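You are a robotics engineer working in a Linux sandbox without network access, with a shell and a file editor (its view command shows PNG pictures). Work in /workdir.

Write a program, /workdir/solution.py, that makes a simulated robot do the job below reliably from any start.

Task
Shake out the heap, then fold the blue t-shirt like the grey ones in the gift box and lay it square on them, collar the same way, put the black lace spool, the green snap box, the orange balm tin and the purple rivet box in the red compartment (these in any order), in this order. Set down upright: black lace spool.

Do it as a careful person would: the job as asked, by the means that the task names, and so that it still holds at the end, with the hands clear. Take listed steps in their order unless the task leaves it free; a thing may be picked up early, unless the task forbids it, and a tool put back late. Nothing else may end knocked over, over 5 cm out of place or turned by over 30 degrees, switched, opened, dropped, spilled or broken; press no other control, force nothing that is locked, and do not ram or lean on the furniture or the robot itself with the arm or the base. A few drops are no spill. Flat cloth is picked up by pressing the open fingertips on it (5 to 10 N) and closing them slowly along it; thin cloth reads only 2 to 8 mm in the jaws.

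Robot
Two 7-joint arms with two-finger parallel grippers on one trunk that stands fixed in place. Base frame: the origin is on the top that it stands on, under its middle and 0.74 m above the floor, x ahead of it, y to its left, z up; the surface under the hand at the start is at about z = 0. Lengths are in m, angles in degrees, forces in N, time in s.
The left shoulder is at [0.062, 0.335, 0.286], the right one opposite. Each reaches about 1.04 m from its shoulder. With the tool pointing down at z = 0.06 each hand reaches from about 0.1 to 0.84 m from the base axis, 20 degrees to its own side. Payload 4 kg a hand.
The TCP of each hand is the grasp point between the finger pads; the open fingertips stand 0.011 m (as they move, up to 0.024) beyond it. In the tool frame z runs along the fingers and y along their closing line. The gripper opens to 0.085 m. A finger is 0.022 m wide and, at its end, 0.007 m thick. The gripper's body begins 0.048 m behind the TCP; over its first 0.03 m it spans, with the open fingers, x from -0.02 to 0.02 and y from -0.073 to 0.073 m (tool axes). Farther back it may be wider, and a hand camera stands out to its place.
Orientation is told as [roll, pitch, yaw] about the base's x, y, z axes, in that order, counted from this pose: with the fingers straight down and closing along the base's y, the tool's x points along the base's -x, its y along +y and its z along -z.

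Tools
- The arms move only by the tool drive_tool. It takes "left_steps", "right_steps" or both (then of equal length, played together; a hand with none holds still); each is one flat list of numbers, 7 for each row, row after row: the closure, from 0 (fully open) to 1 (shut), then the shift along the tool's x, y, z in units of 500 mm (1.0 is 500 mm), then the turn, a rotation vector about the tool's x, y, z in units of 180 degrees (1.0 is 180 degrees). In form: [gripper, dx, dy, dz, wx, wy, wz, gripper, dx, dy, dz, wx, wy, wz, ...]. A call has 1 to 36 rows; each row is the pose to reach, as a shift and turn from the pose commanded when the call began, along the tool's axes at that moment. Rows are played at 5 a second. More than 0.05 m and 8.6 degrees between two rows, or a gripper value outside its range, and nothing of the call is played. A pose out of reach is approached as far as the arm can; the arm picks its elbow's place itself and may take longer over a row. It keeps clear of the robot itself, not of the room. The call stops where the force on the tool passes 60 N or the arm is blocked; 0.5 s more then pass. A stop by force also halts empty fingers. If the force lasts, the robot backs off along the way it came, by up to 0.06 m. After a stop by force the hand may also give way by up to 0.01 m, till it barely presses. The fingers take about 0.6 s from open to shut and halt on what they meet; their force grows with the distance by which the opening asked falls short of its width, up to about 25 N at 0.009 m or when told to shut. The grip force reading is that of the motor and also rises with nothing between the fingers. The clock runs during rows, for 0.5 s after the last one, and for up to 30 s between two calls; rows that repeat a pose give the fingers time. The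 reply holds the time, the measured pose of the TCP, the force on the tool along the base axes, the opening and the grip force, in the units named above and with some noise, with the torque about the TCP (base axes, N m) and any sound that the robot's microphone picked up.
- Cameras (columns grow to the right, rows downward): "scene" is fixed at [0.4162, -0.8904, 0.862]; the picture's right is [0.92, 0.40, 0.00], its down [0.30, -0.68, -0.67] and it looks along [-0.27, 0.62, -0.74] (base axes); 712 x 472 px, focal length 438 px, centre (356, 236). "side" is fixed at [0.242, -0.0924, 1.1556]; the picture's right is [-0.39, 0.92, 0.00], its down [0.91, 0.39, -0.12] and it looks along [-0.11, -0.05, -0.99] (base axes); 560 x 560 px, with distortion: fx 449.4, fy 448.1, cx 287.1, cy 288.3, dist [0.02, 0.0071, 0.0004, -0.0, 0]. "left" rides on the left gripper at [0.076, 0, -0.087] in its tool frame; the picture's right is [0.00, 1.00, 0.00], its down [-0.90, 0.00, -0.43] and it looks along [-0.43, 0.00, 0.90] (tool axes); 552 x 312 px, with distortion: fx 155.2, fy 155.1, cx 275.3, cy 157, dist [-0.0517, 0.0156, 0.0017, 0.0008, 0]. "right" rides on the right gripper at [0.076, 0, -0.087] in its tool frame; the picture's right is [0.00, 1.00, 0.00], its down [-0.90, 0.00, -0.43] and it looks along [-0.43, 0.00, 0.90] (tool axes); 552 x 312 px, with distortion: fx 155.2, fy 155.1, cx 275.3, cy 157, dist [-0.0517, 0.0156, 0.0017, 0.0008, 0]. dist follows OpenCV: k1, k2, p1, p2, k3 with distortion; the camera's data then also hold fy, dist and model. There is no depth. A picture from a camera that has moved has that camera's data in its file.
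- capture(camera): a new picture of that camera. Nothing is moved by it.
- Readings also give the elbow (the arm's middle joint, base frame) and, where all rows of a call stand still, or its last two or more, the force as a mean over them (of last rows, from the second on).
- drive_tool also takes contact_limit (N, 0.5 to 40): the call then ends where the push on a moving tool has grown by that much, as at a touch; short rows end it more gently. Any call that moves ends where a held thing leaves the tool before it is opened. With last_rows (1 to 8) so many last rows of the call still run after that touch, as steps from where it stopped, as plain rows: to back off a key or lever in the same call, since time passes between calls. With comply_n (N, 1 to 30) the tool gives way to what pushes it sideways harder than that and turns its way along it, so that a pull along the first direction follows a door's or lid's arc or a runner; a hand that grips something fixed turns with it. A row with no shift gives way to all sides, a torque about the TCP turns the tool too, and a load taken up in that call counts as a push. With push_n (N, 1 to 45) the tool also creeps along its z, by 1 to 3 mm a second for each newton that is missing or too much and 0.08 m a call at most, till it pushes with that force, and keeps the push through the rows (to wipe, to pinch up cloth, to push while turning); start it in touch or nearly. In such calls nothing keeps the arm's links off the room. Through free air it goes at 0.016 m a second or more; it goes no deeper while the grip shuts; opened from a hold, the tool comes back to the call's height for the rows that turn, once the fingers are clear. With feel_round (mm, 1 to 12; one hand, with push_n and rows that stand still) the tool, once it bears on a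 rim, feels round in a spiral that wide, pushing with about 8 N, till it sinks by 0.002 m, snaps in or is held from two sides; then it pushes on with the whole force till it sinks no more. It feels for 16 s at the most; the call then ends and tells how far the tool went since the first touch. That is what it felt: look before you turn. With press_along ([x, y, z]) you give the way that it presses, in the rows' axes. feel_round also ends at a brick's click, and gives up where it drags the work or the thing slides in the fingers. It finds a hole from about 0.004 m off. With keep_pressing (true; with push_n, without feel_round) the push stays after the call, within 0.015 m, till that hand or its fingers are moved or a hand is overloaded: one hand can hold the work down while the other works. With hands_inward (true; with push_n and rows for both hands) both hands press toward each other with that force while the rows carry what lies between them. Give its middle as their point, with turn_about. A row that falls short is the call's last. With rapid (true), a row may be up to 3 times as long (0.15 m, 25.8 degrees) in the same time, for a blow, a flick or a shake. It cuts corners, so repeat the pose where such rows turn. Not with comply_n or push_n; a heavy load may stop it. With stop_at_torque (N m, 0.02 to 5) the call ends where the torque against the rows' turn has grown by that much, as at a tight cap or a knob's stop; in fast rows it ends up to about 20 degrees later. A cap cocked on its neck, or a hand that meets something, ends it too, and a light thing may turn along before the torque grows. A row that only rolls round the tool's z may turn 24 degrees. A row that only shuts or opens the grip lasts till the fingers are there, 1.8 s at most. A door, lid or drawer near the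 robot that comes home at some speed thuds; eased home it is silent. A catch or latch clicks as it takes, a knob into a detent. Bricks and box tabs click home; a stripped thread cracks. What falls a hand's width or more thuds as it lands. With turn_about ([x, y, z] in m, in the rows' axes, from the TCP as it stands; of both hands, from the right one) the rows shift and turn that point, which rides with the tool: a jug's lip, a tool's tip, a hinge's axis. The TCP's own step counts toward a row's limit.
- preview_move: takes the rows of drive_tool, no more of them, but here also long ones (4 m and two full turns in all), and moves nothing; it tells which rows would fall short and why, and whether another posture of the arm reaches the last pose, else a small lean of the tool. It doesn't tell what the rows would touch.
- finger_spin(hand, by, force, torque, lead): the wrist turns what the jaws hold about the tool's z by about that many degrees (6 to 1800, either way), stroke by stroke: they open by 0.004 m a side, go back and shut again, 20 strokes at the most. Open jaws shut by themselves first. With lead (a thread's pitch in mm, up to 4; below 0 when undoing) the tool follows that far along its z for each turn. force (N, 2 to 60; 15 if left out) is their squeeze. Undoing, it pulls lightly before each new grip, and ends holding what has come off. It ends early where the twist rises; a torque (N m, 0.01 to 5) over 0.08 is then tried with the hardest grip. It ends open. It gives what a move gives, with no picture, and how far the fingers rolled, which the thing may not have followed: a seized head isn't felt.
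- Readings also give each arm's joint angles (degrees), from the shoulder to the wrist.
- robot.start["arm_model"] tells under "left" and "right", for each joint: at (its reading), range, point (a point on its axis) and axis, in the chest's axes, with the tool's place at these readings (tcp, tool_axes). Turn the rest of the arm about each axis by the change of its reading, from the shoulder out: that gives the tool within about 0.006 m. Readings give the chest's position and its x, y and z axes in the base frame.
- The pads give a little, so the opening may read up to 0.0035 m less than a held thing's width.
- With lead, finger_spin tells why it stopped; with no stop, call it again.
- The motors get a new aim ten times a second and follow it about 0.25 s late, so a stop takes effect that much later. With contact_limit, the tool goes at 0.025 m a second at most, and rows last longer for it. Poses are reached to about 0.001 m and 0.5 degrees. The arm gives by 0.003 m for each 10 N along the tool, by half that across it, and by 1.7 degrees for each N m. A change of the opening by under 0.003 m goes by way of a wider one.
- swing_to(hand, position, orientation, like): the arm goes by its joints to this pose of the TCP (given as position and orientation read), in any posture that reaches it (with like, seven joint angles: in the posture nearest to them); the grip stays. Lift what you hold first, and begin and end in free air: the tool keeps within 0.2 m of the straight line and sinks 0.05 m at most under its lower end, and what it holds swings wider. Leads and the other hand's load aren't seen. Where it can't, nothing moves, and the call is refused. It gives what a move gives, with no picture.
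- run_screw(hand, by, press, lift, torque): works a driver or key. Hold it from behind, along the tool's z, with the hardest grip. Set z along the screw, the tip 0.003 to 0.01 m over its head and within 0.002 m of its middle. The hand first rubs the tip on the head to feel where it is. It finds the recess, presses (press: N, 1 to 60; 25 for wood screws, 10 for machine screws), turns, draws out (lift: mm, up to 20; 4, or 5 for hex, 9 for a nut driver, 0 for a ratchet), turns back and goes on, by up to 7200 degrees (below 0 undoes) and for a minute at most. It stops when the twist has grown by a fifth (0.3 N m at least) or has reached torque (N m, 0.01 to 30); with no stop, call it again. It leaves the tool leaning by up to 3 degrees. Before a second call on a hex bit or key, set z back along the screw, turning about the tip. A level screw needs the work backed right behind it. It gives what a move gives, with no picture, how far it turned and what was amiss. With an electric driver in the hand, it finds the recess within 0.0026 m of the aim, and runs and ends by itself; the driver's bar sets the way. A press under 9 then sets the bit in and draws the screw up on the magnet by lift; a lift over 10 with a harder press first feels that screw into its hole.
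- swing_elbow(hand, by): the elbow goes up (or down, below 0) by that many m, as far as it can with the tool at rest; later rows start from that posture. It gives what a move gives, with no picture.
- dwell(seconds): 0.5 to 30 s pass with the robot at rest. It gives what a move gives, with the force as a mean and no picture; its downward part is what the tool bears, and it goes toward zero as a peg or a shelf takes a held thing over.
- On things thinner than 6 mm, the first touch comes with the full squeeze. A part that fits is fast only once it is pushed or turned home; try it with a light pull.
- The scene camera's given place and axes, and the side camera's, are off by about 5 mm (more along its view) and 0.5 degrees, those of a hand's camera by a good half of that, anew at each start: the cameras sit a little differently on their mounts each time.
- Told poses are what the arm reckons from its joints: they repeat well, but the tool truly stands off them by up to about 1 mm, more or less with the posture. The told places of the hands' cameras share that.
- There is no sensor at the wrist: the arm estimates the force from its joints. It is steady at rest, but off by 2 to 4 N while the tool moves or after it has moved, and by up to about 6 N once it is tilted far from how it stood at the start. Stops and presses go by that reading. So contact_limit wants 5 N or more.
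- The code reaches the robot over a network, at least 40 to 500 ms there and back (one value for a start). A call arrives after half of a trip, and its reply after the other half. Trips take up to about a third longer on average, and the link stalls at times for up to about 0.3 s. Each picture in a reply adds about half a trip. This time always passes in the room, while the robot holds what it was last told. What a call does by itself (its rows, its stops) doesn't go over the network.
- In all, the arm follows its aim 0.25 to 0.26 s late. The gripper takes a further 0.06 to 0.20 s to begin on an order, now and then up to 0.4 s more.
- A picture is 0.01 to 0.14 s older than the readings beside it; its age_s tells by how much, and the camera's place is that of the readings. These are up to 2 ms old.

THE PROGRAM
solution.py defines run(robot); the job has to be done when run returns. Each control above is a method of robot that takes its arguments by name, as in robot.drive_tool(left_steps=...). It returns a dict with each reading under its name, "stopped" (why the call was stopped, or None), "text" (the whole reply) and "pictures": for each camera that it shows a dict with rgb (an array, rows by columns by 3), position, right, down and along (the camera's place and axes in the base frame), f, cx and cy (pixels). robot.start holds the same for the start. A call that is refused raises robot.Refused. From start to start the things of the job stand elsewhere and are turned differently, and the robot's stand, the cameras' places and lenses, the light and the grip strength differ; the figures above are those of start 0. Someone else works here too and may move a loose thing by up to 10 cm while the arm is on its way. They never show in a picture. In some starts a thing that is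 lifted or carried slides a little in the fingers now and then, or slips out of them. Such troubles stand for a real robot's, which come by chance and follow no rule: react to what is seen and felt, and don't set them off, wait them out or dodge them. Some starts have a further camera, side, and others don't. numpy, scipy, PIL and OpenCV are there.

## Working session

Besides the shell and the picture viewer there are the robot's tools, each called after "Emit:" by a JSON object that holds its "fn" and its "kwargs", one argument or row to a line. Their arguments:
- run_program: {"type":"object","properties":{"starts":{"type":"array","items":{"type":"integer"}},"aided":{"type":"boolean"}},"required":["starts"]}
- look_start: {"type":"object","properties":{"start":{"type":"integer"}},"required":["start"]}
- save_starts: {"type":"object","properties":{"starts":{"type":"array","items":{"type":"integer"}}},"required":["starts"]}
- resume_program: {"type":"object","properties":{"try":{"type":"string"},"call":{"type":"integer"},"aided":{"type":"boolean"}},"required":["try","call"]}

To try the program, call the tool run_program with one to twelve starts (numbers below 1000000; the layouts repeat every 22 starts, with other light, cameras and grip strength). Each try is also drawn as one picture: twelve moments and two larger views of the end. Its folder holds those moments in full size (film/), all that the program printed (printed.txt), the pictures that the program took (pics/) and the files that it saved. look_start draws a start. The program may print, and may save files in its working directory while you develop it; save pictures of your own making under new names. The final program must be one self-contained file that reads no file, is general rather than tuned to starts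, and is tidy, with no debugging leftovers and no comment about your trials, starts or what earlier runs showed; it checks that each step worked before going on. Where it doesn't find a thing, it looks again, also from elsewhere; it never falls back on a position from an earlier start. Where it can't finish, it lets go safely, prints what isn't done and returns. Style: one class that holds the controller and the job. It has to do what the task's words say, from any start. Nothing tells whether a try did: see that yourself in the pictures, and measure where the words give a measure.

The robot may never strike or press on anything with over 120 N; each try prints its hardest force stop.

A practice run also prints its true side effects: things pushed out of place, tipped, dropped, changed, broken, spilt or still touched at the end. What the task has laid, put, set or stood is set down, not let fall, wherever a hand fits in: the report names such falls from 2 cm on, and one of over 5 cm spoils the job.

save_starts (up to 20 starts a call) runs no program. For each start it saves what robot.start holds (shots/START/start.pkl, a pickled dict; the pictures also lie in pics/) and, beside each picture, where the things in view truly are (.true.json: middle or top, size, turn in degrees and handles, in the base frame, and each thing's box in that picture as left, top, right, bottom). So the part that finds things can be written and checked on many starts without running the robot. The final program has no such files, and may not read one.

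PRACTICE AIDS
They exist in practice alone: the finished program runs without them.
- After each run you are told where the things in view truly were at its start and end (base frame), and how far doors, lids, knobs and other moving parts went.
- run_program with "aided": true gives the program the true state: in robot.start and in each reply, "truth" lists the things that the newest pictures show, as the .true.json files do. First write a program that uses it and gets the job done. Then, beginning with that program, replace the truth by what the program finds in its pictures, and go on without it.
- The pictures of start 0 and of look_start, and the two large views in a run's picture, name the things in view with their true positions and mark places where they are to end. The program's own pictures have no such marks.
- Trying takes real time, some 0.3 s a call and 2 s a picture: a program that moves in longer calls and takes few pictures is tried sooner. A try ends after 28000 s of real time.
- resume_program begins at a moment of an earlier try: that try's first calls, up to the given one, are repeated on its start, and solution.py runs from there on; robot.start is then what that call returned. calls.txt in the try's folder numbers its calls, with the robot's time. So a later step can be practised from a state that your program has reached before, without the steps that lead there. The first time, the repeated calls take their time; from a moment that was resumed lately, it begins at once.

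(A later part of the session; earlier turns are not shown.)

View /workdir/dev/m1.png

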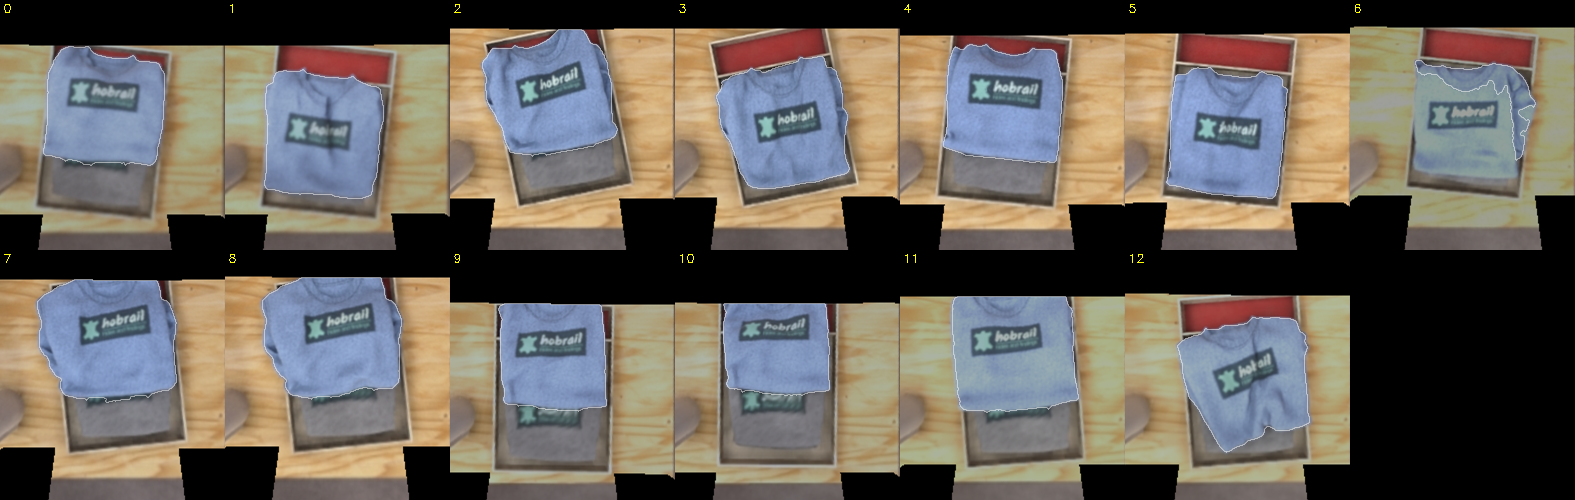

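```bash
cd /workdir/dev; ls; wc -l core.py job.py devtools.py e7.py; cat mk.sh; cat e7.py; cat devtools.py
```

```text
base.py
boxes.pkl
core.py
core_v1.py
core_v2.py
core_v3.py
devtools.py
e1.py
e2.py
e3.py
e4.py
e5.py
e6.py
e7.py
ed.py
fake.py
geo.py
job.py
job_v1.py
job_v2.py
job_v3.py
kin.py
m1.png
m2.png
mk.sh
montage.py
p1.py
p2.py
p3.py
p4.py
sheet.py
stats.py
stops.py
t1.py
t10.py
t11.py
t12.py
t13.py
t14.py
t15.py
t16.py
t17.py
t18.py
t19.py
t2.py
t20.py
t21.py
t22.py
t23.py
t24.py
t25.py
t3.py
t4.py
t5.py
t6.py
t7.py
t8.py
t9.py
tmp
viz.py
  778 core.py
  678 job.py
   42 devtools.py
   16 e7.py
 1514 total
cd /workdir/dev; cat core.py job.py devtools.py $1 > ../solution.py; python3 -c "import ast;ast.parse(open('../solution.py').read())"; date

def run(robot):
    import traceback
    global BITE,NARROWER
    j=Dev(robot); j.attempts=9; j.rounds=1
    k=int(abs(robot.start['left_position'][0]*1e4)+0.5)
    BITE=(0.024,0.028)[k%2]; NARROWER=(0.012,0.019)[k//2%2]
    j.note('VARIANT',BITE,NARROWER)
    j.look_around()
    try: j.pack_shirt()
    except Exception:
        j.note('ERROR',traceback.format_exc()); j.put_down()
        if 'NEAT' not in open('log.txt').read(): return
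    try: j.pack_things()
    except Exception: j.note('ERROR',traceback.format_exc())
    j.look_from(j.box[:2]-(0.08,0),0.25); j.note('TRUTH',j.now.get('truth'))


import time, pickle
class Dev(Job):
    def __init__(self, robot):
        self.n = 0; self.t0 = time.time(); self.logf = open('log.txt', 'w'); self.k = 0; self.last_truth=None
        super().__init__(robot)
    def note(self, *a):
        print(*[np.round(x, 3).tolist() if isinstance(x, (np.ndarray, float, np.floating)) else x for x in a], file=self.logf, flush=True)
    def truth(self, name='blue t-shirt'):
        for t in self.now.get('truth') or []:
            if t['name'] == name: return t
    def call(self, name, **a):
        try:
            r = super().call(name, **a)
        except self.robot.Refused as e:
            self.note('REFUSED', name, str(e)); raise
        self.n += 1
        if name == 'capture':
            t = self.truth()
            self.note(f'#{self.n} cap', a['camera'], *( (t.get('own_corners'), t.get('neck'), t.get('lies_open'), t.get('top_z')) if t else ()))
        elif name != 'preview_move':
            s = ''
            for h in HANDS:
                if h + '_steps' in a or a.get('hand') == h:
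                    m = self.measured(h)
                    s += f" | {h[0]} {np.round(m[:3],4).tolist()} {[round(v) for v in m[3:]]} F{r[h+'_wrist_force']} w{r[h+'_gripper_width']} g{r[h+'_grip_force']} q{[round(v) for v in r[h+'_joint angles']]}".replace(', ', ' ')
            self.note(f"#{self.n} {name[:5]} t={r['time']:.1f}/{time.time()-self.t0:.0f}", s, ('STOP ' + r['stopped']) if r.get('stopped') else '')
            extra = [l for l in r['text'].split('\n') if l and not l.startswith(('time', 'left_', 'right_', 'chest', 'left joints allow', 'right joints allow', 'stopped in'))]
            if extra: self.note('   TEXT', *extra)
        return r
    def snap(self, *cams):
        for c in cams: self.call('capture', camera=c)
    def show(self, name, view, mask=None, points=(), lines=()):
        im = cv2.resize(np.clip(view[..., ::-1], 0, 255).astype(np.uint8), None, fx=2, fy=2, interpolation=cv2.INTER_CUBIC)
        px = lambda p: ((np.asarray(p)[..., :2] - MAP_ORIGIN) / CELL * 2 + 0.5)[..., ::-1].round().astype(np.int32)
        if mask is not None:
            cs, _ = cv2.findContours(cv2.resize(mask.astype(np.uint8), None, fx=2, fy=2, interpolation=cv2.INTER_NEAREST), cv2.RETR_LIST, cv2.CHAIN_APPROX_NONE)
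            cv2.drawContours(im, cs, -1, (255, 255, 255), 1)
        for l in lines: cv2.polylines(im, [px(l)], True, (0, 255, 0), 1)
        for i, p in enumerate(points): cv2.circle(im, tuple(int(v) for v in px(p)), 5, [(0, 0, 255), (0, 255, 255), (255, 0, 255), (0, 255, 0)][i % 4], -1)
        cv2.imwrite(f'v{self.n:03d}_{name}.jpg', im[::-1, ::-1])
```

```bash
cd /workdir/dev; cat core.py
```

```text
import contextlib
import itertools
import math

import cv2
import numpy as np
from scipy import ndimage, optimize
from scipy.spatial import cKDTree
from scipy.spatial.transform import Rotation

HANDS = ("left", "right")
SIDE = {"left": 1, "right": -1}
UPPER_ARM, FOREARM, HAND_LENGTH = 0.421, 0.314, 0.31
HAND_CORNERS = np.array([(x, side * y, z) for side in (1, -1) for x, y, z in (
    (0.105, 0.03, -0.09), (0.025, 0.066, -0.06), (-0.025, 0.066, -0.06), (0.085, 0.05, -0.2), (-0.07, 0.03, -0.12))])
WALL, SHELF_EDGE, SHELF_HEIGHT = 0.69, 0.34, 0.875
CELL = 0.002
MAP_ORIGIN = np.array([-0.12, -0.86])
MAP_SHAPE = (420, 640)
TABLE = (-0.09, 0.69, -0.83, 0.41)
MAST_FOOT = (-0.2, 0.075, -0.055, 0.055)
PILE_HEIGHT = 0.042
WOOD = np.array([198.0, 160.0, 112.0], np.float32)

# The flat shirt: first coordinate toward the collar, second across.
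HALF_PATTERN = np.array([[0.22, 0.053], [0.171, 0.157], [0.097, 0.263], [0.01, 0.21], [0.03, 0.17], [-0.255, 0.17]])
PATTERN = np.vstack([[0.203, 0.0], HALF_PATTERN, HALF_PATTERN[::-1] * [1, -1]])
CLOTH = np.array([p for p in np.mgrid[-0.3:0.3:0.005, -0.3:0.3:0.005].reshape(2, -1).T
                  if cv2.pointPolygonTest(PATTERN.astype(np.float32), p, False) > 0])
HEM_SPOT = HALF_PATTERN[-1] + [0.018, -0.018]
PRINT = np.mgrid[0.08:0.121:0.02, -0.05:0.051:0.02].reshape(2, -1).T
FLAT = np.array([0.43, -0.16, -90.0, 0.0, 1.0])
BITE = 0.024
FOLD_TILT = 45
NARROWER = 0.019
BOX_AT_HAND = np.array([0.5, -0.56, 0.0])

# The small things as convex parts round their middles, each with its paint.
BARE, COLOURED, LABEL, NO_LABEL = range(1, 5)
RING = np.array([(math.cos(a), math.sin(a), z) for a in np.arange(16) * math.pi / 8 for z in (-1, 1)])
CUBE = np.array(list(itertools.product((-1, 1), repeat=3)))
SPOOL = "black lace spool"
THINGS = {
    "purple rivet box": [(CUBE * [0.017, 0.02, 0.018], COLOURED)],
    "orange balm tin": [(RING * [0.0195, 0.0195, 0.017], COLOURED)],
    "green snap box": [(CUBE * [0.017, 0.02, 0.018], COLOURED)],
    SPOOL: [(RING * [0.017, 0.017, 0.021], COLOURED),
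            (RING * [0.019, 0.019, 0.002] + [0, 0, 0.023], BARE), (RING * [0.012, 0.012, 0] + [0, 0, 0.025], LABEL),
            (RING * [0.019, 0.019, 0.002] - [0, 0, 0.023], BARE), (RING * [0.012, 0.012, 0] - [0, 0, 0.025], NO_LABEL)],
}
SLOTS = dict(zip(THINGS, (-0.084, -0.028, 0.028, 0.084)))
LOOKOUTS = [(0.15, 0.15), (0.45, 0.05), (0.45, -0.3), (0.4, -0.6), (0.2, -0.12)]
FREE_PLACE = np.array([0.45, -0.2])
RECTANGLE = np.array([[1, 1], [-1, 1], [-1, -1], [1, -1]]) / 2


class Trouble(Exception):
    """A step could not be completed."""


def unit(v):
    v = np.asarray(v, float)
    return v / max(np.linalg.norm(v), 1e-9)


def direction(angle):
    return np.array([math.cos(math.radians(angle)), math.sin(math.radians(angle))])


def bearing(v):
    return math.degrees(math.atan2(v[1], v[0]))


def near(angle, reference, period=360.0):
    """The angle, shifted by whole periods to lie nearest to the reference."""
    return reference + (angle - reference + period / 2) % period - period / 2


def pose(xy, z, heading, lean=(0.0, 0.0)):
    """A tool pose: place, bearing of the camera's side, and lean of the fingers along x and y."""
    return np.array([xy[0], xy[1], z, heading, lean[0], lean[1]], float)


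def raised(p, by):
    return p + [0, 0, by, 0, 0, 0]


def tool_axes(p):
    lean = Rotation.from_rotvec([p[5], -p[4], 0.0], degrees=True)
    return (lean * Rotation.from_euler("z", p[3], degrees=True)).as_matrix() @ np.diag([1.0, -1.0, -1.0])


def pose_of(place, axes, heading):
    """The pose with these tool axes, its heading counted near the given one."""
    lean = unit(axes[:2, 2]) * math.degrees(math.acos(min(1.0, -axes[2, 2])))
    upright = Rotation.from_rotvec([-lean[1], lean[0], 0.0], degrees=True).apply(axes[:, 0])
    return pose(place, place[2], near(bearing(upright), heading), lean)


def tilted(p, lean):
    """The pose turned about a level axis, so that the fingers lean further along x and y."""
    turn = Rotation.from_rotvec([lean[1], -lean[0], 0.0], degrees=True)
    return pose_of(p[:3], turn.as_matrix() @ tool_axes(p), p[3])


def closure_for(opening):
    return float(np.clip(1 - opening / 0.085, 0, 1))


def tip_length(closure):
    """How far the fingertips stand beyond the TCP."""
    return 0.024 - 0.0572 + math.sqrt(0.0572 ** 2 - (0.0425 * (1 - closure) - 0.006) ** 2)


def by_tips(p, closure=1.0):
    """The pose that brings the lowest edge of the fingertips, rather than the TCP, to the place of p."""
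    axes = tool_axes(p)
    tip = tip_length(closure) * axes[:, 2] - 0.011 * np.clip(5 * axes[2, 0], -1, 1) * axes[:, 0]
    return p - [*tip, 0, 0, 0]


def overstep(p):
    """How far the hand comes too near to the wall ahead and to the shelf above, as a change of pose."""
    axes = tool_axes(p)
    wrist = p[:3] - HAND_LENGTH * axes[:, 2] + 0.05
    ahead = max(wrist[0], p[0] + (HAND_CORNERS @ axes[0]).max()) - WALL
    above = min(wrist[0] - SHELF_EDGE, wrist[2] - SHELF_HEIGHT)
    return np.maximum([ahead, 0, above, 0, 0, 0], 0)


def project(picture, points):
    """Pixels of points given in the base frame; far outside where the camera cannot see them."""
    rel = np.asarray(points, float) - picture["position"]
    depth = np.maximum(rel @ picture["along"], 1e-6)
    x, y = rel @ picture["right"] / depth, rel @ picture["down"] / depth
    r = x * x + y * y
    k1, k2, p1, p2, k3 = picture.get("dist", np.zeros(5))
    s = 1 + r * (k1 + r * (k2 + r * k3))
    u = picture["f"] * (x * s + 2 * p1 * x * y + p2 * (r + 2 * x * x)) + picture["cx"]
    v = picture.get("fy", picture["f"]) * (y * s + p1 * (r + 2 * y * y) + 2 * p2 * x * y) + picture["cy"]
    return np.where((r < 6)[..., None], np.stack([u, v], -1), -1e3)


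def cell_places(cells):
    return MAP_ORIGIN + CELL * np.asarray(cells, float)


MAP_XY = cell_places(np.moveaxis(np.indices(MAP_SHAPE), 0, -1))


def at(grid, places):
    """The values of a map at places on the table."""
    cells = np.clip(np.round((np.asarray(places) - MAP_ORIGIN) / CELL).astype(int), 0, np.array(MAP_SHAPE) - 1)
    return grid[cells[..., 0], cells[..., 1]]


def inside(xy, bounds):
    return (xy[..., 0] > bounds[0]) & (xy[..., 0] < bounds[1]) & (xy[..., 1] > bounds[2]) & (xy[..., 1] < bounds[3])


def tones(rgb):
    """Blueness, greenness and lightness as log ratios."""
    r, g, b = np.moveaxis(np.log(np.maximum(rgb, 0) + 4), -1, 0)
    return b - r, g - (r + b) / 2, (r + g + b) / 3 - math.log(150)


def sample(picture, points):
    """Colours at a grid of points in the base frame; black where the picture does not show them."""
    uv = project(picture, points).astype(np.float32)
    return cv2.remap(np.asarray(picture["rgb"], np.float32), uv[..., 0], uv[..., 1], cv2.INTER_LINEAR)


def plan_view(picture, z):
    """The picture drawn on the level plane at height z."""
    return sample(picture, np.dstack([MAP_XY, np.full(MAP_SHAPE, z)]))


def wood_colour(picture):
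    """The colour that the table has in a picture."""
    view = plan_view(picture, 0.0)
    colours = view[inside(MAP_XY, TABLE) & (view.min(-1) > 25)]
    if len(colours) < 500:
        return WOOD
    blue, green, _ = tones(colours)
    return np.median(colours[(blue < np.percentile(blue, 25) + 0.3) & (np.abs(green - 0.07) < 0.15)], axis=0)


def balanced(picture, usual=None):
    """The picture freed of colour cast and exposure by the table's colour; if that is washed out, by its usual one."""
    wood = wood_colour(picture)
    if usual is not None and wood[0] > 222:
        wood = usual * wood[2] / usual[2]
    return {**picture, "rgb": np.asarray(picture["rgb"], np.float32) * (WOOD / wood)}


def clear_view(picture, u, v):
    """How many pixels a place in a hand camera's picture is from its border and from the fingers."""
    rows, columns = picture["rgb"].shape[:2]
    aside = np.abs(u - picture["cx"]) / picture["f"]
    between = 0.48 * (aside < 0.3) * (picture.get("opening", 0.0) > 0.07)
    fingers = picture["cy"] + picture["f"] * (0.07 + between + 0.7 * np.maximum(aside - 0.55, 0))
    return np.minimum.reduce([u, columns - 1 - u, v, rows - 1 - v, fingers - v])


def mosaic(pictures, z):
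    """One plan view from pictures of the hand cameras, without the fingers; the nearest camera counts most."""
    points = np.dstack([MAP_XY, np.full(MAP_SHAPE, z)])
    total, weights = np.zeros((*MAP_SHAPE, 3)), np.full(MAP_SHAPE, 1e-12)
    for picture in pictures:
        room = clear_view(picture, *np.moveaxis(project(picture, points), -1, 0))
        weight = np.clip(room - 1, 0, 10) / np.linalg.norm(points - picture["position"], axis=-1) ** 8
        total += weight[..., None] * sample(picture, points)
        weights += weight
    return (total / weights[..., None]).astype(np.float32)


def outline(mask):
    contours = cv2.findContours(mask.astype(np.uint8), cv2.RETR_EXTERNAL, cv2.CHAIN_APPROX_NONE)[0]
    return cell_places(max(contours, key=len)[:, 0, ::-1])


def along_edges(polygon, spacing):
    """Points round a polygon, its corners among them."""
    return np.vstack([np.linspace(a, b, max(1, round(np.linalg.norm(b - a) / spacing)), endpoint=False)
                      for a, b in zip(polygon, np.roll(polygon, -1, axis=0))])


def largest_part(mask):
    labels, count = ndimage.label(mask)
    return labels == 1 + np.argmax(np.bincount(labels.ravel())[1:]) if count else mask


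def shirt_mask(view, tray):
    """Where the blue shirt, with its print, is in a plan view; the dark tray must not pass for cloth."""
    blue, green, light = tones(cv2.GaussianBlur(view, (0, 0), 0.7))
    free = inside(MAP_XY, (TABLE[0], 0.715, *TABLE[2:])) & ~inside(MAP_XY, MAST_FOOT)
    cloth = ndimage.binary_opening(free & (green > -0.2) & np.where(tray, (blue > 0.28) & (green > -0.08) & (light > -0.6),
                                                                    (blue > 0.17) & (light > -1.3)))
    printed = ndimage.binary_opening(free & ~tray & (blue > -0.15) & (green > -0.01) & (view.min(-1) > 0))
    joined = ndimage.binary_closing(cloth | printed, iterations=2)
    mask = ndimage.binary_propagation(largest_part(cloth), mask=joined)
    return ndimage.binary_fill_holes(mask | ndimage.binary_dilation(mask, iterations=2) & (blue > -0.12) & (light > -1.3))


def tray_mask(view):
    """Where the tray is: the dark thing that the green and purple boxes stand on."""
    boxes = ndimage.binary_opening(coloured(view, "green") | coloured(view, "purple"), iterations=3)
    dark = ndimage.binary_closing(coloured(view, "slate") | coloured(view, "orange") | boxes, iterations=2)
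    dark = ndimage.binary_opening(dark & inside(MAP_XY, TABLE) & ~inside(MAP_XY, MAST_FOOT), iterations=4)
    tray = largest_part(ndimage.binary_propagation(boxes & dark, mask=dark))
    return ndimage.binary_dilation(hull_mask(MAP_XY[tray]), iterations=2)


def cut(polygon, normal, offset):
    """The part of a polygon that lies behind a line."""
    kept = []
    for a, b in zip(polygon, np.roll(polygon, -1, axis=0)):
        da, db = a @ normal - offset, b @ normal - offset
        if da <= 0:
            kept.append(a)
        if da * db < 0:
            kept.append(a + (b - a) * da / (da - db))
    return np.reshape(kept, (-1, 2))


def area(polygon):
    return cv2.contourArea(polygon.astype(np.float32)) if len(polygon) > 2 else 0.0


def turned(points, angle):
    c, s = direction(angle)
    return np.asarray(points, float) @ np.array([[c, s], [-s, c]])


def on_table(points, lie):
    """Where points of the pattern are when the shirt lies as (x, y, turn, crease's normal, crease's offset)."""
    normal = direction(lie[3])
    beyond = np.maximum(np.asarray(points) @ normal - lie[4], 0)
    return turned(points - 2 * beyond[..., None] * normal, lie[2]) + lie[:2]


def local(points, frame):
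    """Points of the table in a frame given as (x, y, turn)."""
    return turned(np.asarray(points) - frame[:2], -frame[2])


def placed(points, frame):
    return turned(points, frame[2]) + frame[:2]


def layers(lie):
    normal = direction(lie[3])
    parts = cut(PATTERN, normal, lie[4]), cut(PATTERN, -normal, -lie[4])
    return [on_table(part, lie) for part in parts if len(part) > 2]


def filled(polygons):
    mask = np.zeros(MAP_SHAPE, np.uint8)
    for polygon in polygons:
        cv2.fillPoly(mask, [np.round((polygon - MAP_ORIGIN)[:, ::-1] / CELL * 16).astype(np.int32)], 1, shift=4)
    return mask


def hull_mask(points):
    return filled([cv2.convexHull(points.astype(np.float32))[:, 0]] if len(points) else []) > 0


def rings(mask):
    """The middle of a shape, and the shape sampled on rings round that middle."""
    m = cv2.moments(mask, True)
    middle = (m["m10"] / m["m00"], m["m01"] / m["m00"])
    polar = cv2.warpPolar(mask, (40, 90), middle, 0.4 / CELL, cv2.WARP_FILL_OUTLIERS)
    return cell_places(middle[::-1]), polar * np.sqrt(np.arange(40) + 0.5)


def fit_lie(mask, expected=None):
    """How the pattern, with one crease at most, best explains the outline: (misfit, lie)."""
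    mask = mask.astype(np.uint8)
    middle, seen = rings(mask)
    spectrum, guesses = np.fft.rfft(seen, axis=0), []
    origin = cell_places(np.array(MAP_SHAPE) / 2)
    for normal in np.arange(0, 360, 7.5):
        for offset in np.arange(0, (PATTERN @ direction(normal)).max(), 0.02):
            centre, shape = rings(filled(layers(np.array([*origin, 0, normal, offset]))))
            shared = np.fft.irfft((spectrum * np.fft.rfft(shape, axis=0).conj()).sum(1))
            turn = -4.0 * np.argmax(shared)
            guesses.append(((shape ** 2).sum() - 2 * shared.max(),
                            [*(middle + turned(origin - centre, turn)), turn, normal, offset]))
    starts = []
    for _, lie in sorted(guesses):
        if all(max(abs(near(lie[k] - other[k], 0)) for k in (2, 3)) > 20 for other in starts):
            starts.append(lie)

    rim = np.round((outline(mask) - MAP_ORIGIN) / CELL).astype(int)[::3]
    rim_places = cell_places(rim)

    def misfit(lie):
        parts = layers(lie)
        model = filled(parts)
        extra, missing = cv2.countNonZero(mask & ~model), cv2.countNonZero(model & ~mask)
        a = np.vstack(parts)
        edge = np.vstack([np.roll(part, -1, axis=0) for part in parts]) - a
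        rel = rim_places[:, None] - a
        foot = np.clip((rel * edge).sum(-1) / ((edge ** 2).sum(-1) + 1e-12), 0, 1)
        gap = np.linalg.norm(rel - foot[..., None] * edge, axis=-1).min(1)
        return (extra + 0.4 * missing) / cv2.countNonZero(mask) + 0.2 * np.mean(gap ** 2 / (gap ** 2 + 0.008 ** 2))

    def refined(lie):
        for size in (1.0, 0.5, 0.3):
            simplex = lie + size * np.vstack([np.zeros(5), np.diag([0.015, 0.015, 5, 8, 0.02])])
            lie = optimize.minimize(misfit, lie, method="Nelder-Mead",
                                    options={"initial_simplex": simplex, "maxfev": 100}).x
        if area(cut(PATTERN, direction(lie[3]), lie[4])) < area(PATTERN) / 2:
            origin = lie[:2] + turned(2 * lie[4] * direction(lie[3]), lie[2])
< truncated lines 355-507 >
...reen > 0.18 * blue) & (light > -1.6) & ((red > 0.48) | (green < 0) & (light > -0.5)),
            "green": (green > 0.13) & (blue > -0.4) & (light > -2.0),
            "red": (blue < -0.6) & (green < -0.3),
            "slate": (np.abs(blue - 0.05) < 0.2) & (np.abs(light + 1.0) < 0.55) & (np.abs(green) < 0.1),
            "blue": (blue > 0.16) & (green > -0.15) & (green < 0.04) & (light > -1.3),
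            "white": (blue > -0.25) & (light > -0.55) & (np.abs(green) < 0.08),
            "pale": (blue > -0.58) & (light > -0.8),
            "dark": black | (light < -0.85) & (blue < -0.07) & (green > -0.15) & (green < 0.02),
            "black": black}[name.split()[0]]


def solid(name, stand, floor):
    """The parts of a thing that stands as (x, y, turn, tip) on a floor; tipped, its top points along the turn."""
    turn = Rotation.from_euler("yz", [stand[3], stand[2]], degrees=True).as_matrix()
    parts = [(points @ turn.T, paint) for points, paint in THINGS[name]]
    lowest = min(points[:, 2].min() for points, _ in parts)
    return [(points + [*stand[:2], floor - lowest], paint) for points, paint in parts]


def fit_thing(picture, name, guess, floor):
    """How a thing stands near a guessed place, and the share of its picture that this explains."""
    zoom = 3
    around = project(picture, [*guess, floor + 0.02] + CUBE * [0.04, 0.04, 0.03])
    first = around.min(0)
    u, v = np.meshgrid(*(np.arange(a, b, 1 / zoom, dtype=np.float32) for a, b in zip(first, around.max(0))))
    patch = cv2.remap(np.asarray(picture["rgb"], np.float32), u, v, cv2.INTER_LINEAR)
    clear = clear_view(picture, u, v) > 0

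    def match(stand, colour, paper):
        drawn = np.zeros(u.shape, np.uint8)
        parts = sorted(solid(name, stand, floor), key=lambda part: -np.linalg.norm(part[0].mean(0) - picture["position"]))
        for points, paint in parts:
            hull = cv2.convexHull(np.round((project(picture, points) - first) * zoom * 16).astype(np.int32))
            cv2.fillConvexPoly(drawn, hull, paint, shift=4)
        hits = (drawn == COLOURED) & colour | (drawn == LABEL) & paper & (stand[3] == 0)
        misses = (drawn == COLOURED) ^ colour | (drawn == LABEL) & ~paper | (drawn == NO_LABEL) & paper
        return np.count_nonzero(hits & clear) / (np.count_nonzero((hits | misses) & clear) + 1)

    if "box" in name:
        starts = [(turn, 0) for turn in (0, 45, 90, 135)]
    else:
        starts = [(0, 0), (0, 180)][:1 + (name == SPOOL)] + [(turn, 90) for turn in range(0, 360, 45)]
    fits = []
    for turn, tip in starts:
        body, label = ("dark", "pale") if name == SPOOL and tip == 90 else (name, "white")
        seen = ndimage.binary_fill_holes(ndimage.binary_closing(coloured(patch, body) & clear, iterations=zoom))
        masks = largest_part(seen), coloured(patch, label)
        simplex = [*guess, turn] + np.vstack([np.zeros(3), np.diag([0.008, 0.008, 20])])
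        best = optimize.minimize(lambda s: -match([*s, tip], *masks), simplex[0], method="Nelder-Mead",
                                 options={"initial_simplex": simplex, "maxfev": 60})
        fits.append((-best.fun - {0: 0.0, 90: 0.04, 180: 0.1}[tip], np.array([*best.x, tip])))
    return max(fits, key=lambda fit: fit[0])


def find_thing(picture, name, floor_at):
    """How a thing stands, as (x, y, turn, tip); None if the picture does not show it."""
    view = mosaic([picture], 0.02)
    colour = ndimage.binary_opening(ndimage.binary_closing(coloured(view, name)), iterations=2)
    if name == SPOOL:
        colour |= ndimage.binary_opening(coloured(view, "dark"), iterations=6)
    nearby = np.linalg.norm(MAP_XY - picture["position"][:2], axis=-1) < 1.5 * picture["position"][2]
    labels, count = ndimage.label(colour & nearby & inside(MAP_XY, TABLE) & ~inside(MAP_XY, MAST_FOOT))
    areas = np.bincount(labels.ravel()) * CELL ** 2
    fits = [(0.6, None)]
    for k in sorted(range(1, count + 1), key=lambda k: abs(math.log(areas[k] / 0.0015)))[:3]:
        if 0.0002 < areas[k] < 0.007:
            guess = MAP_XY[labels == k].mean(0)
            fits.append(fit_thing(picture, name, guess, floor_at(guess)))
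    return max(fits, key=lambda fit: fit[0])[1]


class Job:
    def __init__(self, robot):
        self.robot = robot
        self.now = robot.start
        self.shoulder = {"left": np.array([0.06, 0.33, 0.286]), "right": np.array([0.06, -0.33, 0.286])}
        self.aim = {h: self.measured(h) for h in HANDS}
        self.grip = {h: 1.0 if self.now[h + "_grip_force"] > 5 else closure_for(self.width(h)) for h in HANDS}
        self.wood, self.stands = {}, {}
        self.tray = self.room = self.box = self.box_size = self.pile = self.pile_size = None

    # ------------------------------------------------------------------ control

    def note(self, *a):
        pass

    def show(self, *a, **k):
        pass

    def snap(self, *a, **k):
        pass

    def call(self, name, **arguments):
        reply = getattr(self.robot, name)(**arguments)
        self.now = {**self.now, **reply}
        return reply

    def picture(self, hand):
        picture = {**self.call("capture", camera=hand)["pictures"][hand], "opening": self.width(hand)}
        if hand not in self.wood:
            self.wood[hand] = wood_colour(picture)
        return balanced(picture, self.wood[hand])

    def width(self, hand):
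        return self.now[hand + "_gripper_width"]

    def force(self, hand):
        return np.array(self.now[hand + "_wrist_force"], float)

    def azimuth(self, hand, xy):
        return bearing(np.asarray(xy[:2]) - self.shoulder[hand][:2])

    def measured(self, hand):
        place = self.now[hand + "_position"]
        axes = Rotation.from_euler("xyz", self.now[hand + "_orientation"], degrees=True).as_matrix() * [-1, 1, -1]
        return pose_of(place, axes, self.azimuth(hand, place))

    def skeleton(self, hand, p, swivel=0.0):
        """Shoulder, elbow and wrist for a pose, with the elbow swivelled from the top; None if out of reach."""
        shoulder, wrist = self.shoulder[hand], p[:3] - HAND_LENGTH * tool_axes(p)[:, 2]
        reach, along = np.linalg.norm(wrist - shoulder), unit(wrist - shoulder)
        if not UPPER_ARM - FOREARM < reach < UPPER_ARM + FOREARM:
            return None
        out = Rotation.from_rotvec(along * swivel, degrees=True).apply(unit([0, 0, 1] - along[2] * along))
        foot = (UPPER_ARM ** 2 - FOREARM ** 2 + reach ** 2) / (2 * reach)
        return shoulder, shoulder + foot * along + math.sqrt(UPPER_ARM ** 2 - foot ** 2) * out, wrist

    def posture(self, hand, p, swivel=0.0):
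        """Joint angles for a pose; None if out of reach."""
        joints = self.skeleton(hand, p, swivel)
        if joints is None:
            return None
        upper, fore = (unit(v) for v in np.diff(joints, axis=0))
        hinge = unit(np.cross(upper, fore))

        def ball_joint(matrix, small):
            a, c = bearing(matrix[:2, 2]), bearing([-matrix[2, 0], matrix[2, 1]])
            b = math.degrees(math.acos(np.clip(matrix[2, 2], -1, 1)))
            return min((a, b, c), (near(a + 180, 0), -b, near(c + 180, 0)), key=lambda q: abs(q[small]))

        q1, q2, q3 = ball_joint(np.column_stack([np.cross(hinge, upper), hinge, upper]), 2)
        q5, q6, q7 = ball_joint(np.vstack([np.cross(hinge, fore), hinge, fore]) @ (tool_axes(p) * [-1, -1, 1]), 0)
        side = SIDE[hand]
        return np.array([-side * q1, q2, side * q3, math.degrees(math.acos(upper @ fore)), side * q5, q6, side * q7])

    def at_ease(self, hand, p, swivel=0.0):
        q = self.posture(hand, p, swivel)
        if q is None or not (30 < q[3] < 141 and abs(q[5]) < 108 and abs(q[6]) < 171):
            return False
        return not overstep(p).any() and np.linalg.norm(self.limbs(hand, p)[:, :2], axis=1).min() > 0.12

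    def limbs(self, hand, p):
        """Middles of balls, 0.1 m across, that fill the arm and the hand."""
        joints = [self.shoulder[hand] * [1, 1, 0], *self.skeleton(hand, p), p[:3] - 0.08 * tool_axes(p)[:, 2]]
        bulges = np.array([[0.06, 0, -0.09], [0.04, 0, -0.2], [-0.02, 0, -0.12], [0, 0.02, -0.06], [0, -0.02, -0.06]])
        return np.vstack([np.linspace(a, b, 15) for a, b in zip(joints, joints[1:])] + [p[:3] + bulges @ tool_axes(p).T])

    def arm_gap(self, poses):
        """About how far the two arms stay from each other."""
        if any(self.skeleton(h, p) is None for h, p in poses.items()):
            return 0.0
        left, right = (self.limbs(h, poses[h]) for h in HANDS)
        return cKDTree(left).query(right)[0].min() - 0.1

    def reach(self, hand, xy, z, heading, lean=(0.0, 0.0)):
        """The pose with the least further lean, outward or inward, that the arm takes with ease."""
        azimuth = self.azimuth(hand, xy)
        heading = np.clip(heading, azimuth - 160, azimuth + 160)
        for extra in sorted(range(-50, 80, 2), key=abs):
            p = pose(xy, z, heading, lean + extra * direction(azimuth))
            if self.at_ease(hand, p):
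                return p
        raise Trouble(f"the {hand} hand cannot reach {np.round(xy, 2)}")

    def reach_both(self, goals):
        """Poses for both hands, given as the arguments of reach, leaning so that the arms stay apart."""
        best, widest = None, -1.0
        for extras in sorted(itertools.product(range(0, 50, 8), repeat=2), key=sum):
            poses = {}
            for (hand, goal), extra in zip(goals.items(), extras):
                poses[hand] = self.reach(hand, *goal)
                poses[hand][4:] += extra * direction(self.azimuth(hand, goal[0]))
            if all(self.at_ease(h, p) for h, p in poses.items()) and self.arm_gap(poses) > widest:
                best, widest = poses, self.arm_gap(poses)
                if widest > 0.05:
                    break
        return best

    def easiest(self, options, gap=0.045):
        """Of each hand's poses, listed with their costs, the cheapest that keep the arms apart: (cost, poses)."""
        ranked = [sorted(choices, key=lambda choice: choice[0])[:40] for choices in options.values()]
        for option in sorted(itertools.product(*ranked), key=lambda o: sum(cost for cost, _ in o)):
            poses = {h: p for h, (_, p) in zip(options, option)}
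            if len(poses) == 1 or self.arm_gap(poses) > gap:
                return sum(cost for cost, _ in option), poses
        return math.inf, None

    def heading_for(self, hand, xy, closing):
        """The camera's side for jaws that close along this bearing, well within the wrist's range."""
        return near(closing + 90, self.azimuth(hand, xy), 180)

    def play(self, tracks, **options):
        """Play lists of (pose, closure) for one or both hands; tell why they stopped, if they did."""
        for first in range(0, len(next(iter(tracks.values()))), 36):
            steps = {}
            for hand, track in tracks.items():
                origin, axes = self.aim[hand][:3], tool_axes(self.aim[hand])
                steps[hand + "_steps"] = [
                    float(v) for p, closure in track[first:first + 36]
                    for v in (closure, *(axes.T @ (p[:3] - origin) / 0.5),
                              *(Rotation.from_matrix(axes.T @ tool_axes(p)).as_rotvec() / math.pi))]
            stopped = self.call("drive_tool", **steps, **options)["stopped"]
            for hand, track in tracks.items():
                wanted, self.grip[hand] = track[first:first + 36][-1]
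                got = self.measured(hand)
                missed = np.linalg.norm(got[:3] - wanted[:3]) > 0.008 or np.abs(got[3:] - wanted[3:]).max() > 3
                self.aim[hand] = got if stopped or missed or "push_n" in options else wanted
            if stopped:
                return stopped
        return None

    def move(self, ways, step=0.045, grip=None, rest=0, **options):
        """Take one or both hands through their way points, in step with each other."""
        ways = {h: np.vstack([self.aim[h], way]) for h, way in ways.items()}
        tracks = {h: [] for h in ways}
        for k in range(1, len(next(iter(ways.values())))):
            changes = [way[k] - way[k - 1] for way in ways.values()]
            rows = max(1, *(math.ceil(max(np.linalg.norm(c[:3]) / step, np.linalg.norm(c[3:]) / 8.0)) for c in changes))
            while True:
                legs = {h: np.array([p - overstep(p) for p in np.linspace(way[k - 1], way[k], rows + 1)])
                        for h, way in ways.items()}
                turns = [Rotation.from_matrix([tool_axes(p) for p in leg]) for leg in legs.values()]
                longest = max(np.linalg.norm(np.diff(leg[:, :3], axis=0), axis=1).max() for leg in legs.values())
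                if longest < 0.046 and max((t[:-1].inv() * t[1:]).magnitude().max() for t in turns) < math.radians(8.4):
                    break
                rows += 1
            for h, leg in legs.items():
                tracks[h] += [(p, self.grip[h] if grip is None else grip) for p in leg[1:]]
        return self.play({h: track + track[-1:] * rest for h, track in tracks.items()}, **options)

    def travel(self, goals, **options):
        """Take empty hands to new poses, the left one round the right arm if need be."""
        if len(goals) == 1:
            return self.move(goals, **options)
        best, widest = None, -math.inf
        for aside, share in itertools.product((0.0, 0.1, 0.2), (0.5, 0.2, 0.8)):
            ways = {h: [self.aim[h], self.aim[h] + share * (p - self.aim[h]), p] for h, p in goals.items()}
            ways["left"][1] += pose((0.0, aside), 0, 0)
            paths = [np.vstack([np.linspace(a, b, 6) for a, b in zip(ways[h], ways[h][1:])]) for h in HANDS]
            gap = min(self.arm_gap(dict(zip(HANDS, poses))) for poses in zip(*paths))
            if gap > widest + 0.005:
                best, widest = ways, gap
            if gap > 0.04:
                break
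        return self.move({h: way[1:] for h, way in best.items()}, **options)

    def jaws(self, hands, *closures, **options):
        return self.play({h: [(self.aim[h], c) for c in closures] for h in hands}, **options)

    def swing(self, hand, p, swivel=0.0):
        """Go to a pose by the joints, into the posture with this swivel of the elbow."""
        turn = Rotation.from_matrix(tool_axes(p) * [-1, 1, -1]).as_euler("xyz", degrees=True)
        self.call("swing_to", hand=hand, position=p[:3].tolist(), orientation=turn.tolist(),
                  like=self.posture(hand, p, swivel).tolist())
        self.aim[hand] = self.measured(hand)

    def untwist(self, hand):
        """Bring an arm whose elbow has wandered aside back into its working posture."""
        if abs(self.now[hand + "_joint angles"][2]) > 70:
            self.call("swing_elbow", hand=hand, by=0.3)
            with contextlib.suppress(self.robot.Refused):
                self.swing(hand, self.aim[hand])
```

```bash
cd /workdir/dev; sed -n 353,510p core.py
```

```text
        if area(cut(PATTERN, direction(lie[3]), lie[4])) < area(PATTERN) / 2:
            origin = lie[:2] + turned(2 * lie[4] * direction(lie[3]), lie[2])
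            lie = np.array([*origin, lie[2] + 2 * lie[3] + 180, 180 - lie[3], -lie[4]])
        return misfit(lie), lie

    best = min(map(refined, starts[:8]), key=lambda fit: fit[0])
    if expected is not None:
        familiar = refined(expected)
        if familiar[0] < best[0] + 0.04:
            return familiar
    return best


def free_edges(mask, lie):
    """Spots just inside the shirt's edge where it lies in one layer: in the pattern, and on the table."""
    rim = outline(mask)
    edge = along_edges(PATTERN, 0.01)
    gap, nearest = cKDTree(rim).query(on_table(edge, lie))
    shift = rim[nearest] - on_table(edge, lie)
    cloth_places = on_table(CLOTH, lie)
    spots = []
    for point in edge:
        around = np.linalg.norm(edge - point, axis=1) < 0.035
        distance = np.linalg.norm(CLOTH - point, axis=1)
        spot = point + 0.018 * unit(CLOTH[distance < 0.03].mean(0) - point)
        covered = np.linalg.norm(cloth_places[distance > 0.055] - on_table(spot, lie), axis=1).min() < 0.022
        if gap[around].max() < 0.016 and not covered:
            spots.append((spot, on_table(spot, lie) + shift[around].mean(0)))
    return spots


def corner(mask, score):
    """A spot just inside the cloth at the place that scores highest."""
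    places = MAP_XY[mask]
    tip = places[np.argmax(score(places))]
    return places[np.linalg.norm(places - tip, axis=1) < 0.033].mean(0)


def face_up(view, mask, lie):
    """Whether the larger part of the shirt lies with its front up, judged by where the print shows."""
    green = tones(cv2.GaussianBlur(view, (0, 0), 1.5))[1]
    shown = ndimage.binary_erosion(mask, iterations=3) & (green > np.median(green[mask]) + 0.06)
    shown = MAP_XY[ndimage.binary_opening(shown, iterations=2)]
    parts, vote = [part.astype(np.float32) for part in layers(lie)], 0.0
    for point, place in zip(PRINT, on_table(PRINT, lie)):
        seen = len(shown) and np.linalg.norm(shown - place, axis=1).min() < 0.035
        uncovered = sum(cv2.pointPolygonTest(part, place, False) > 0 for part in parts) < 2
        vote += np.sign(lie[4] - point @ direction(lie[3])) * (1.0 if seen else -0.5 * uncovered)
    return vote > 0


def hem_corners(mask, lie):
    """Spots inside both hem corners, in the pattern and on the table, and how much of a corner is missing."""
    spots, missing, rim = [], 0.0, outline(mask)
    for spot in (HEM_SPOT, HEM_SPOT * [1, -1]):
        tip = spot + 0.018 * np.sign(spot)
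        place = on_table(tip, lie)
        outward = unit(place - on_table(tip - 0.05 * np.sign(spot), lie))
        around = rim[np.linalg.norm(rim - place, axis=1) < 0.1]
        others = on_table(CLOTH[np.linalg.norm(CLOTH - tip, axis=1) > 0.13], lie)
        if not len(around) or np.linalg.norm(others - on_table(spot, lie), axis=1).min() < 0.025:
            return None, math.inf
        seen = around[np.argmax(around @ outward - 0.3 * np.linalg.norm(around - place, axis=1))]
        missing = max(missing, np.linalg.norm(seen - place))
        to_edge = on_table(spot - [0.006, 0], lie) - on_table(spot, lie)
        spots.append((spot, corner(mask, lambda p: -np.linalg.norm(p - seen, axis=1)) + to_edge))
    return spots, missing


def crease_between(a, b):
    """The crease, as (normal, offset), that forms when the shirt hangs from two points of the pattern."""
    normal = bearing(b - a) + 90
    if area(cut(PATTERN, direction(normal), a @ direction(normal))) < area(PATTERN) / 2:
        normal += 180
    return normal, a @ direction(normal)


def good_pairs(spots, lie):
    """Pairs of spots from which the shirt would hang well open, the best first."""
    pairs = []
    for (a, place_a), (b, place_b) in itertools.combinations(spots, 2):
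        if np.linalg.norm(b - a) < 0.2 or np.linalg.norm(place_b - place_a) < 0.17:
            continue
        normal, offset = crease_between(a, b)
        along = unit(b - a)
        flap = area(cut(PATTERN, -direction(normal), -offset))
        wings = [area(cut(PATTERN, along, a @ along)), area(cut(PATTERN, -along, -b @ along))]
        loss = (flap + 0.7 * max(wings) + 0.3 * min(wings)) / area(PATTERN)
        loss += sum(0.08 for p in (a, b) if abs(p @ direction(lie[3]) - lie[4]) < 0.025)
        if loss < 0.33:
            pairs.append((loss, ((a, place_a), (b, place_b))))
    return [pair for _, pair in sorted(pairs, key=lambda entry: entry[0])[:40:5]]


def extent(points, axis, at, band=0.004):
    """Where a shape begins and ends along one axis, at a value of the other coordinate."""
    line = points[np.abs(points[:, 1 - axis] - at) < band, axis]
    return (line.min(), line.max()) if len(line) else (0.0, 0.0)


def middle_line(mask, lie):
    """The frame of the flat shirt, through its neck and the middle of its hem, and how far its shoulders are off."""
    cloth = local(MAP_XY[mask], lie)
    across = np.arange(-0.12, 0.121, 0.004)
    seen = np.array([extent(cloth, 0, v, 0.002)[1] for v in across])
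    gaps = {shift: seen - np.interp(np.abs(across - shift), PATTERN[:4, 1], PATTERN[:4, 0])
            for shift in np.arange(-0.03, 0.031, 0.002)}
    shift = min(gaps, key=lambda s: np.std(gaps[s] - np.polyval(np.polyfit(across, gaps[s], 1), across)))
    neck = placed([PATTERN[0, 0] + np.median(gaps[shift]), shift], lie)
    turn = near(bearing(neck - placed([-0.18, np.mean(extent(cloth, 1, -0.18, 0.02))], lie)), FLAT[2])
    return np.array([*(neck - PATTERN[0, 0] * direction(turn)), turn, *FLAT[3:]]), np.std(gaps[shift])


def squared(mask, turn):
    """The rectangle that a shape fills, turned by about this much: its frame, its size and how far the shape juts out."""
    places = MAP_XY[mask]

    def bounds(angle):
        ranked, rim = np.sort(turned(places, -angle), axis=0), len(places) // 25 + 1
        return np.array([ranked[:rim].mean(0), ranked[-rim:].mean(0)])

    turn = min(turn + np.arange(-20, 20.1, 0.5), key=lambda angle: np.ptp(bounds(angle), axis=0) @ [1, 2])
    frame = np.array([*turned(bounds(turn).mean(0), turn), turn])
    size = np.ptp(bounds(turn), axis=0) / 0.96
    return frame, size, (np.abs(local(places, frame)) - size / 2).max()


def find_compartment(picture):
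    """The middle of the red compartment, the bearing of its short side, and its size; None if it is not in view."""
    red = largest_part(ndimage.binary_opening(coloured(mosaic([picture], 0.004), "red") & inside(MAP_XY, TABLE)))
    if red.sum() * CELL ** 2 < 0.006:
        return None
    middle, size, turn = cv2.minAreaRect(MAP_XY[red].astype(np.float32))
    return np.array([*middle, near(turn + 90 * (size[0] > size[1]), 0, 180)]), np.sort(size)


def find_pile(picture, box):
    """The frame and the size of the top grey shirt, whose collar is at the compartment."""
    view = mosaic([picture], PILE_HEIGHT)
    blue, _, light = tones(cv2.GaussianBlur(view, (0, 0), 1.0))
    in_box = local(MAP_XY, box)
    core = inside(in_box, (-0.26, -0.11, -0.07, 0.07))
    grey = (blue > np.median(blue[core]) - 0.1) & (light > np.median(light[core]) - 0.5)
    grey = ndimage.binary_fill_holes((grey | core) & inside(in_box, (-0.325, -0.045, -0.122, 0.122)))
    frame, size, _ = squared(largest_part(ndimage.binary_opening(grey, iterations=4)), box[2])
    return frame, size + 0.003


def coloured(rgb, name):
    """Where a picture has the colour that a name begins with."""
    blue, green, light = tones(rgb)
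    red = -blue / 2 - green
    black = (light < -1.55) & (blue < -0.05) & (green > -0.3) & (red > 0)
    return {"purple": (green < -0.15) & (blue > -0.25) & (light > -2.0),
            "orange": (blue < -0.38) & (green > 0.18 * blue) & (light > -1.6) & ((red > 0.48) | (green < 0) & (light > -0.5)),
            "green": (green > 0.13) & (blue > -0.4) & (light > -2.0),
            "red": (blue < -0.6) & (green < -0.3),
            "slate": (np.abs(blue - 0.05) < 0.2) & (np.abs(light + 1.0) < 0.55) & (np.abs(green) < 0.1),
```

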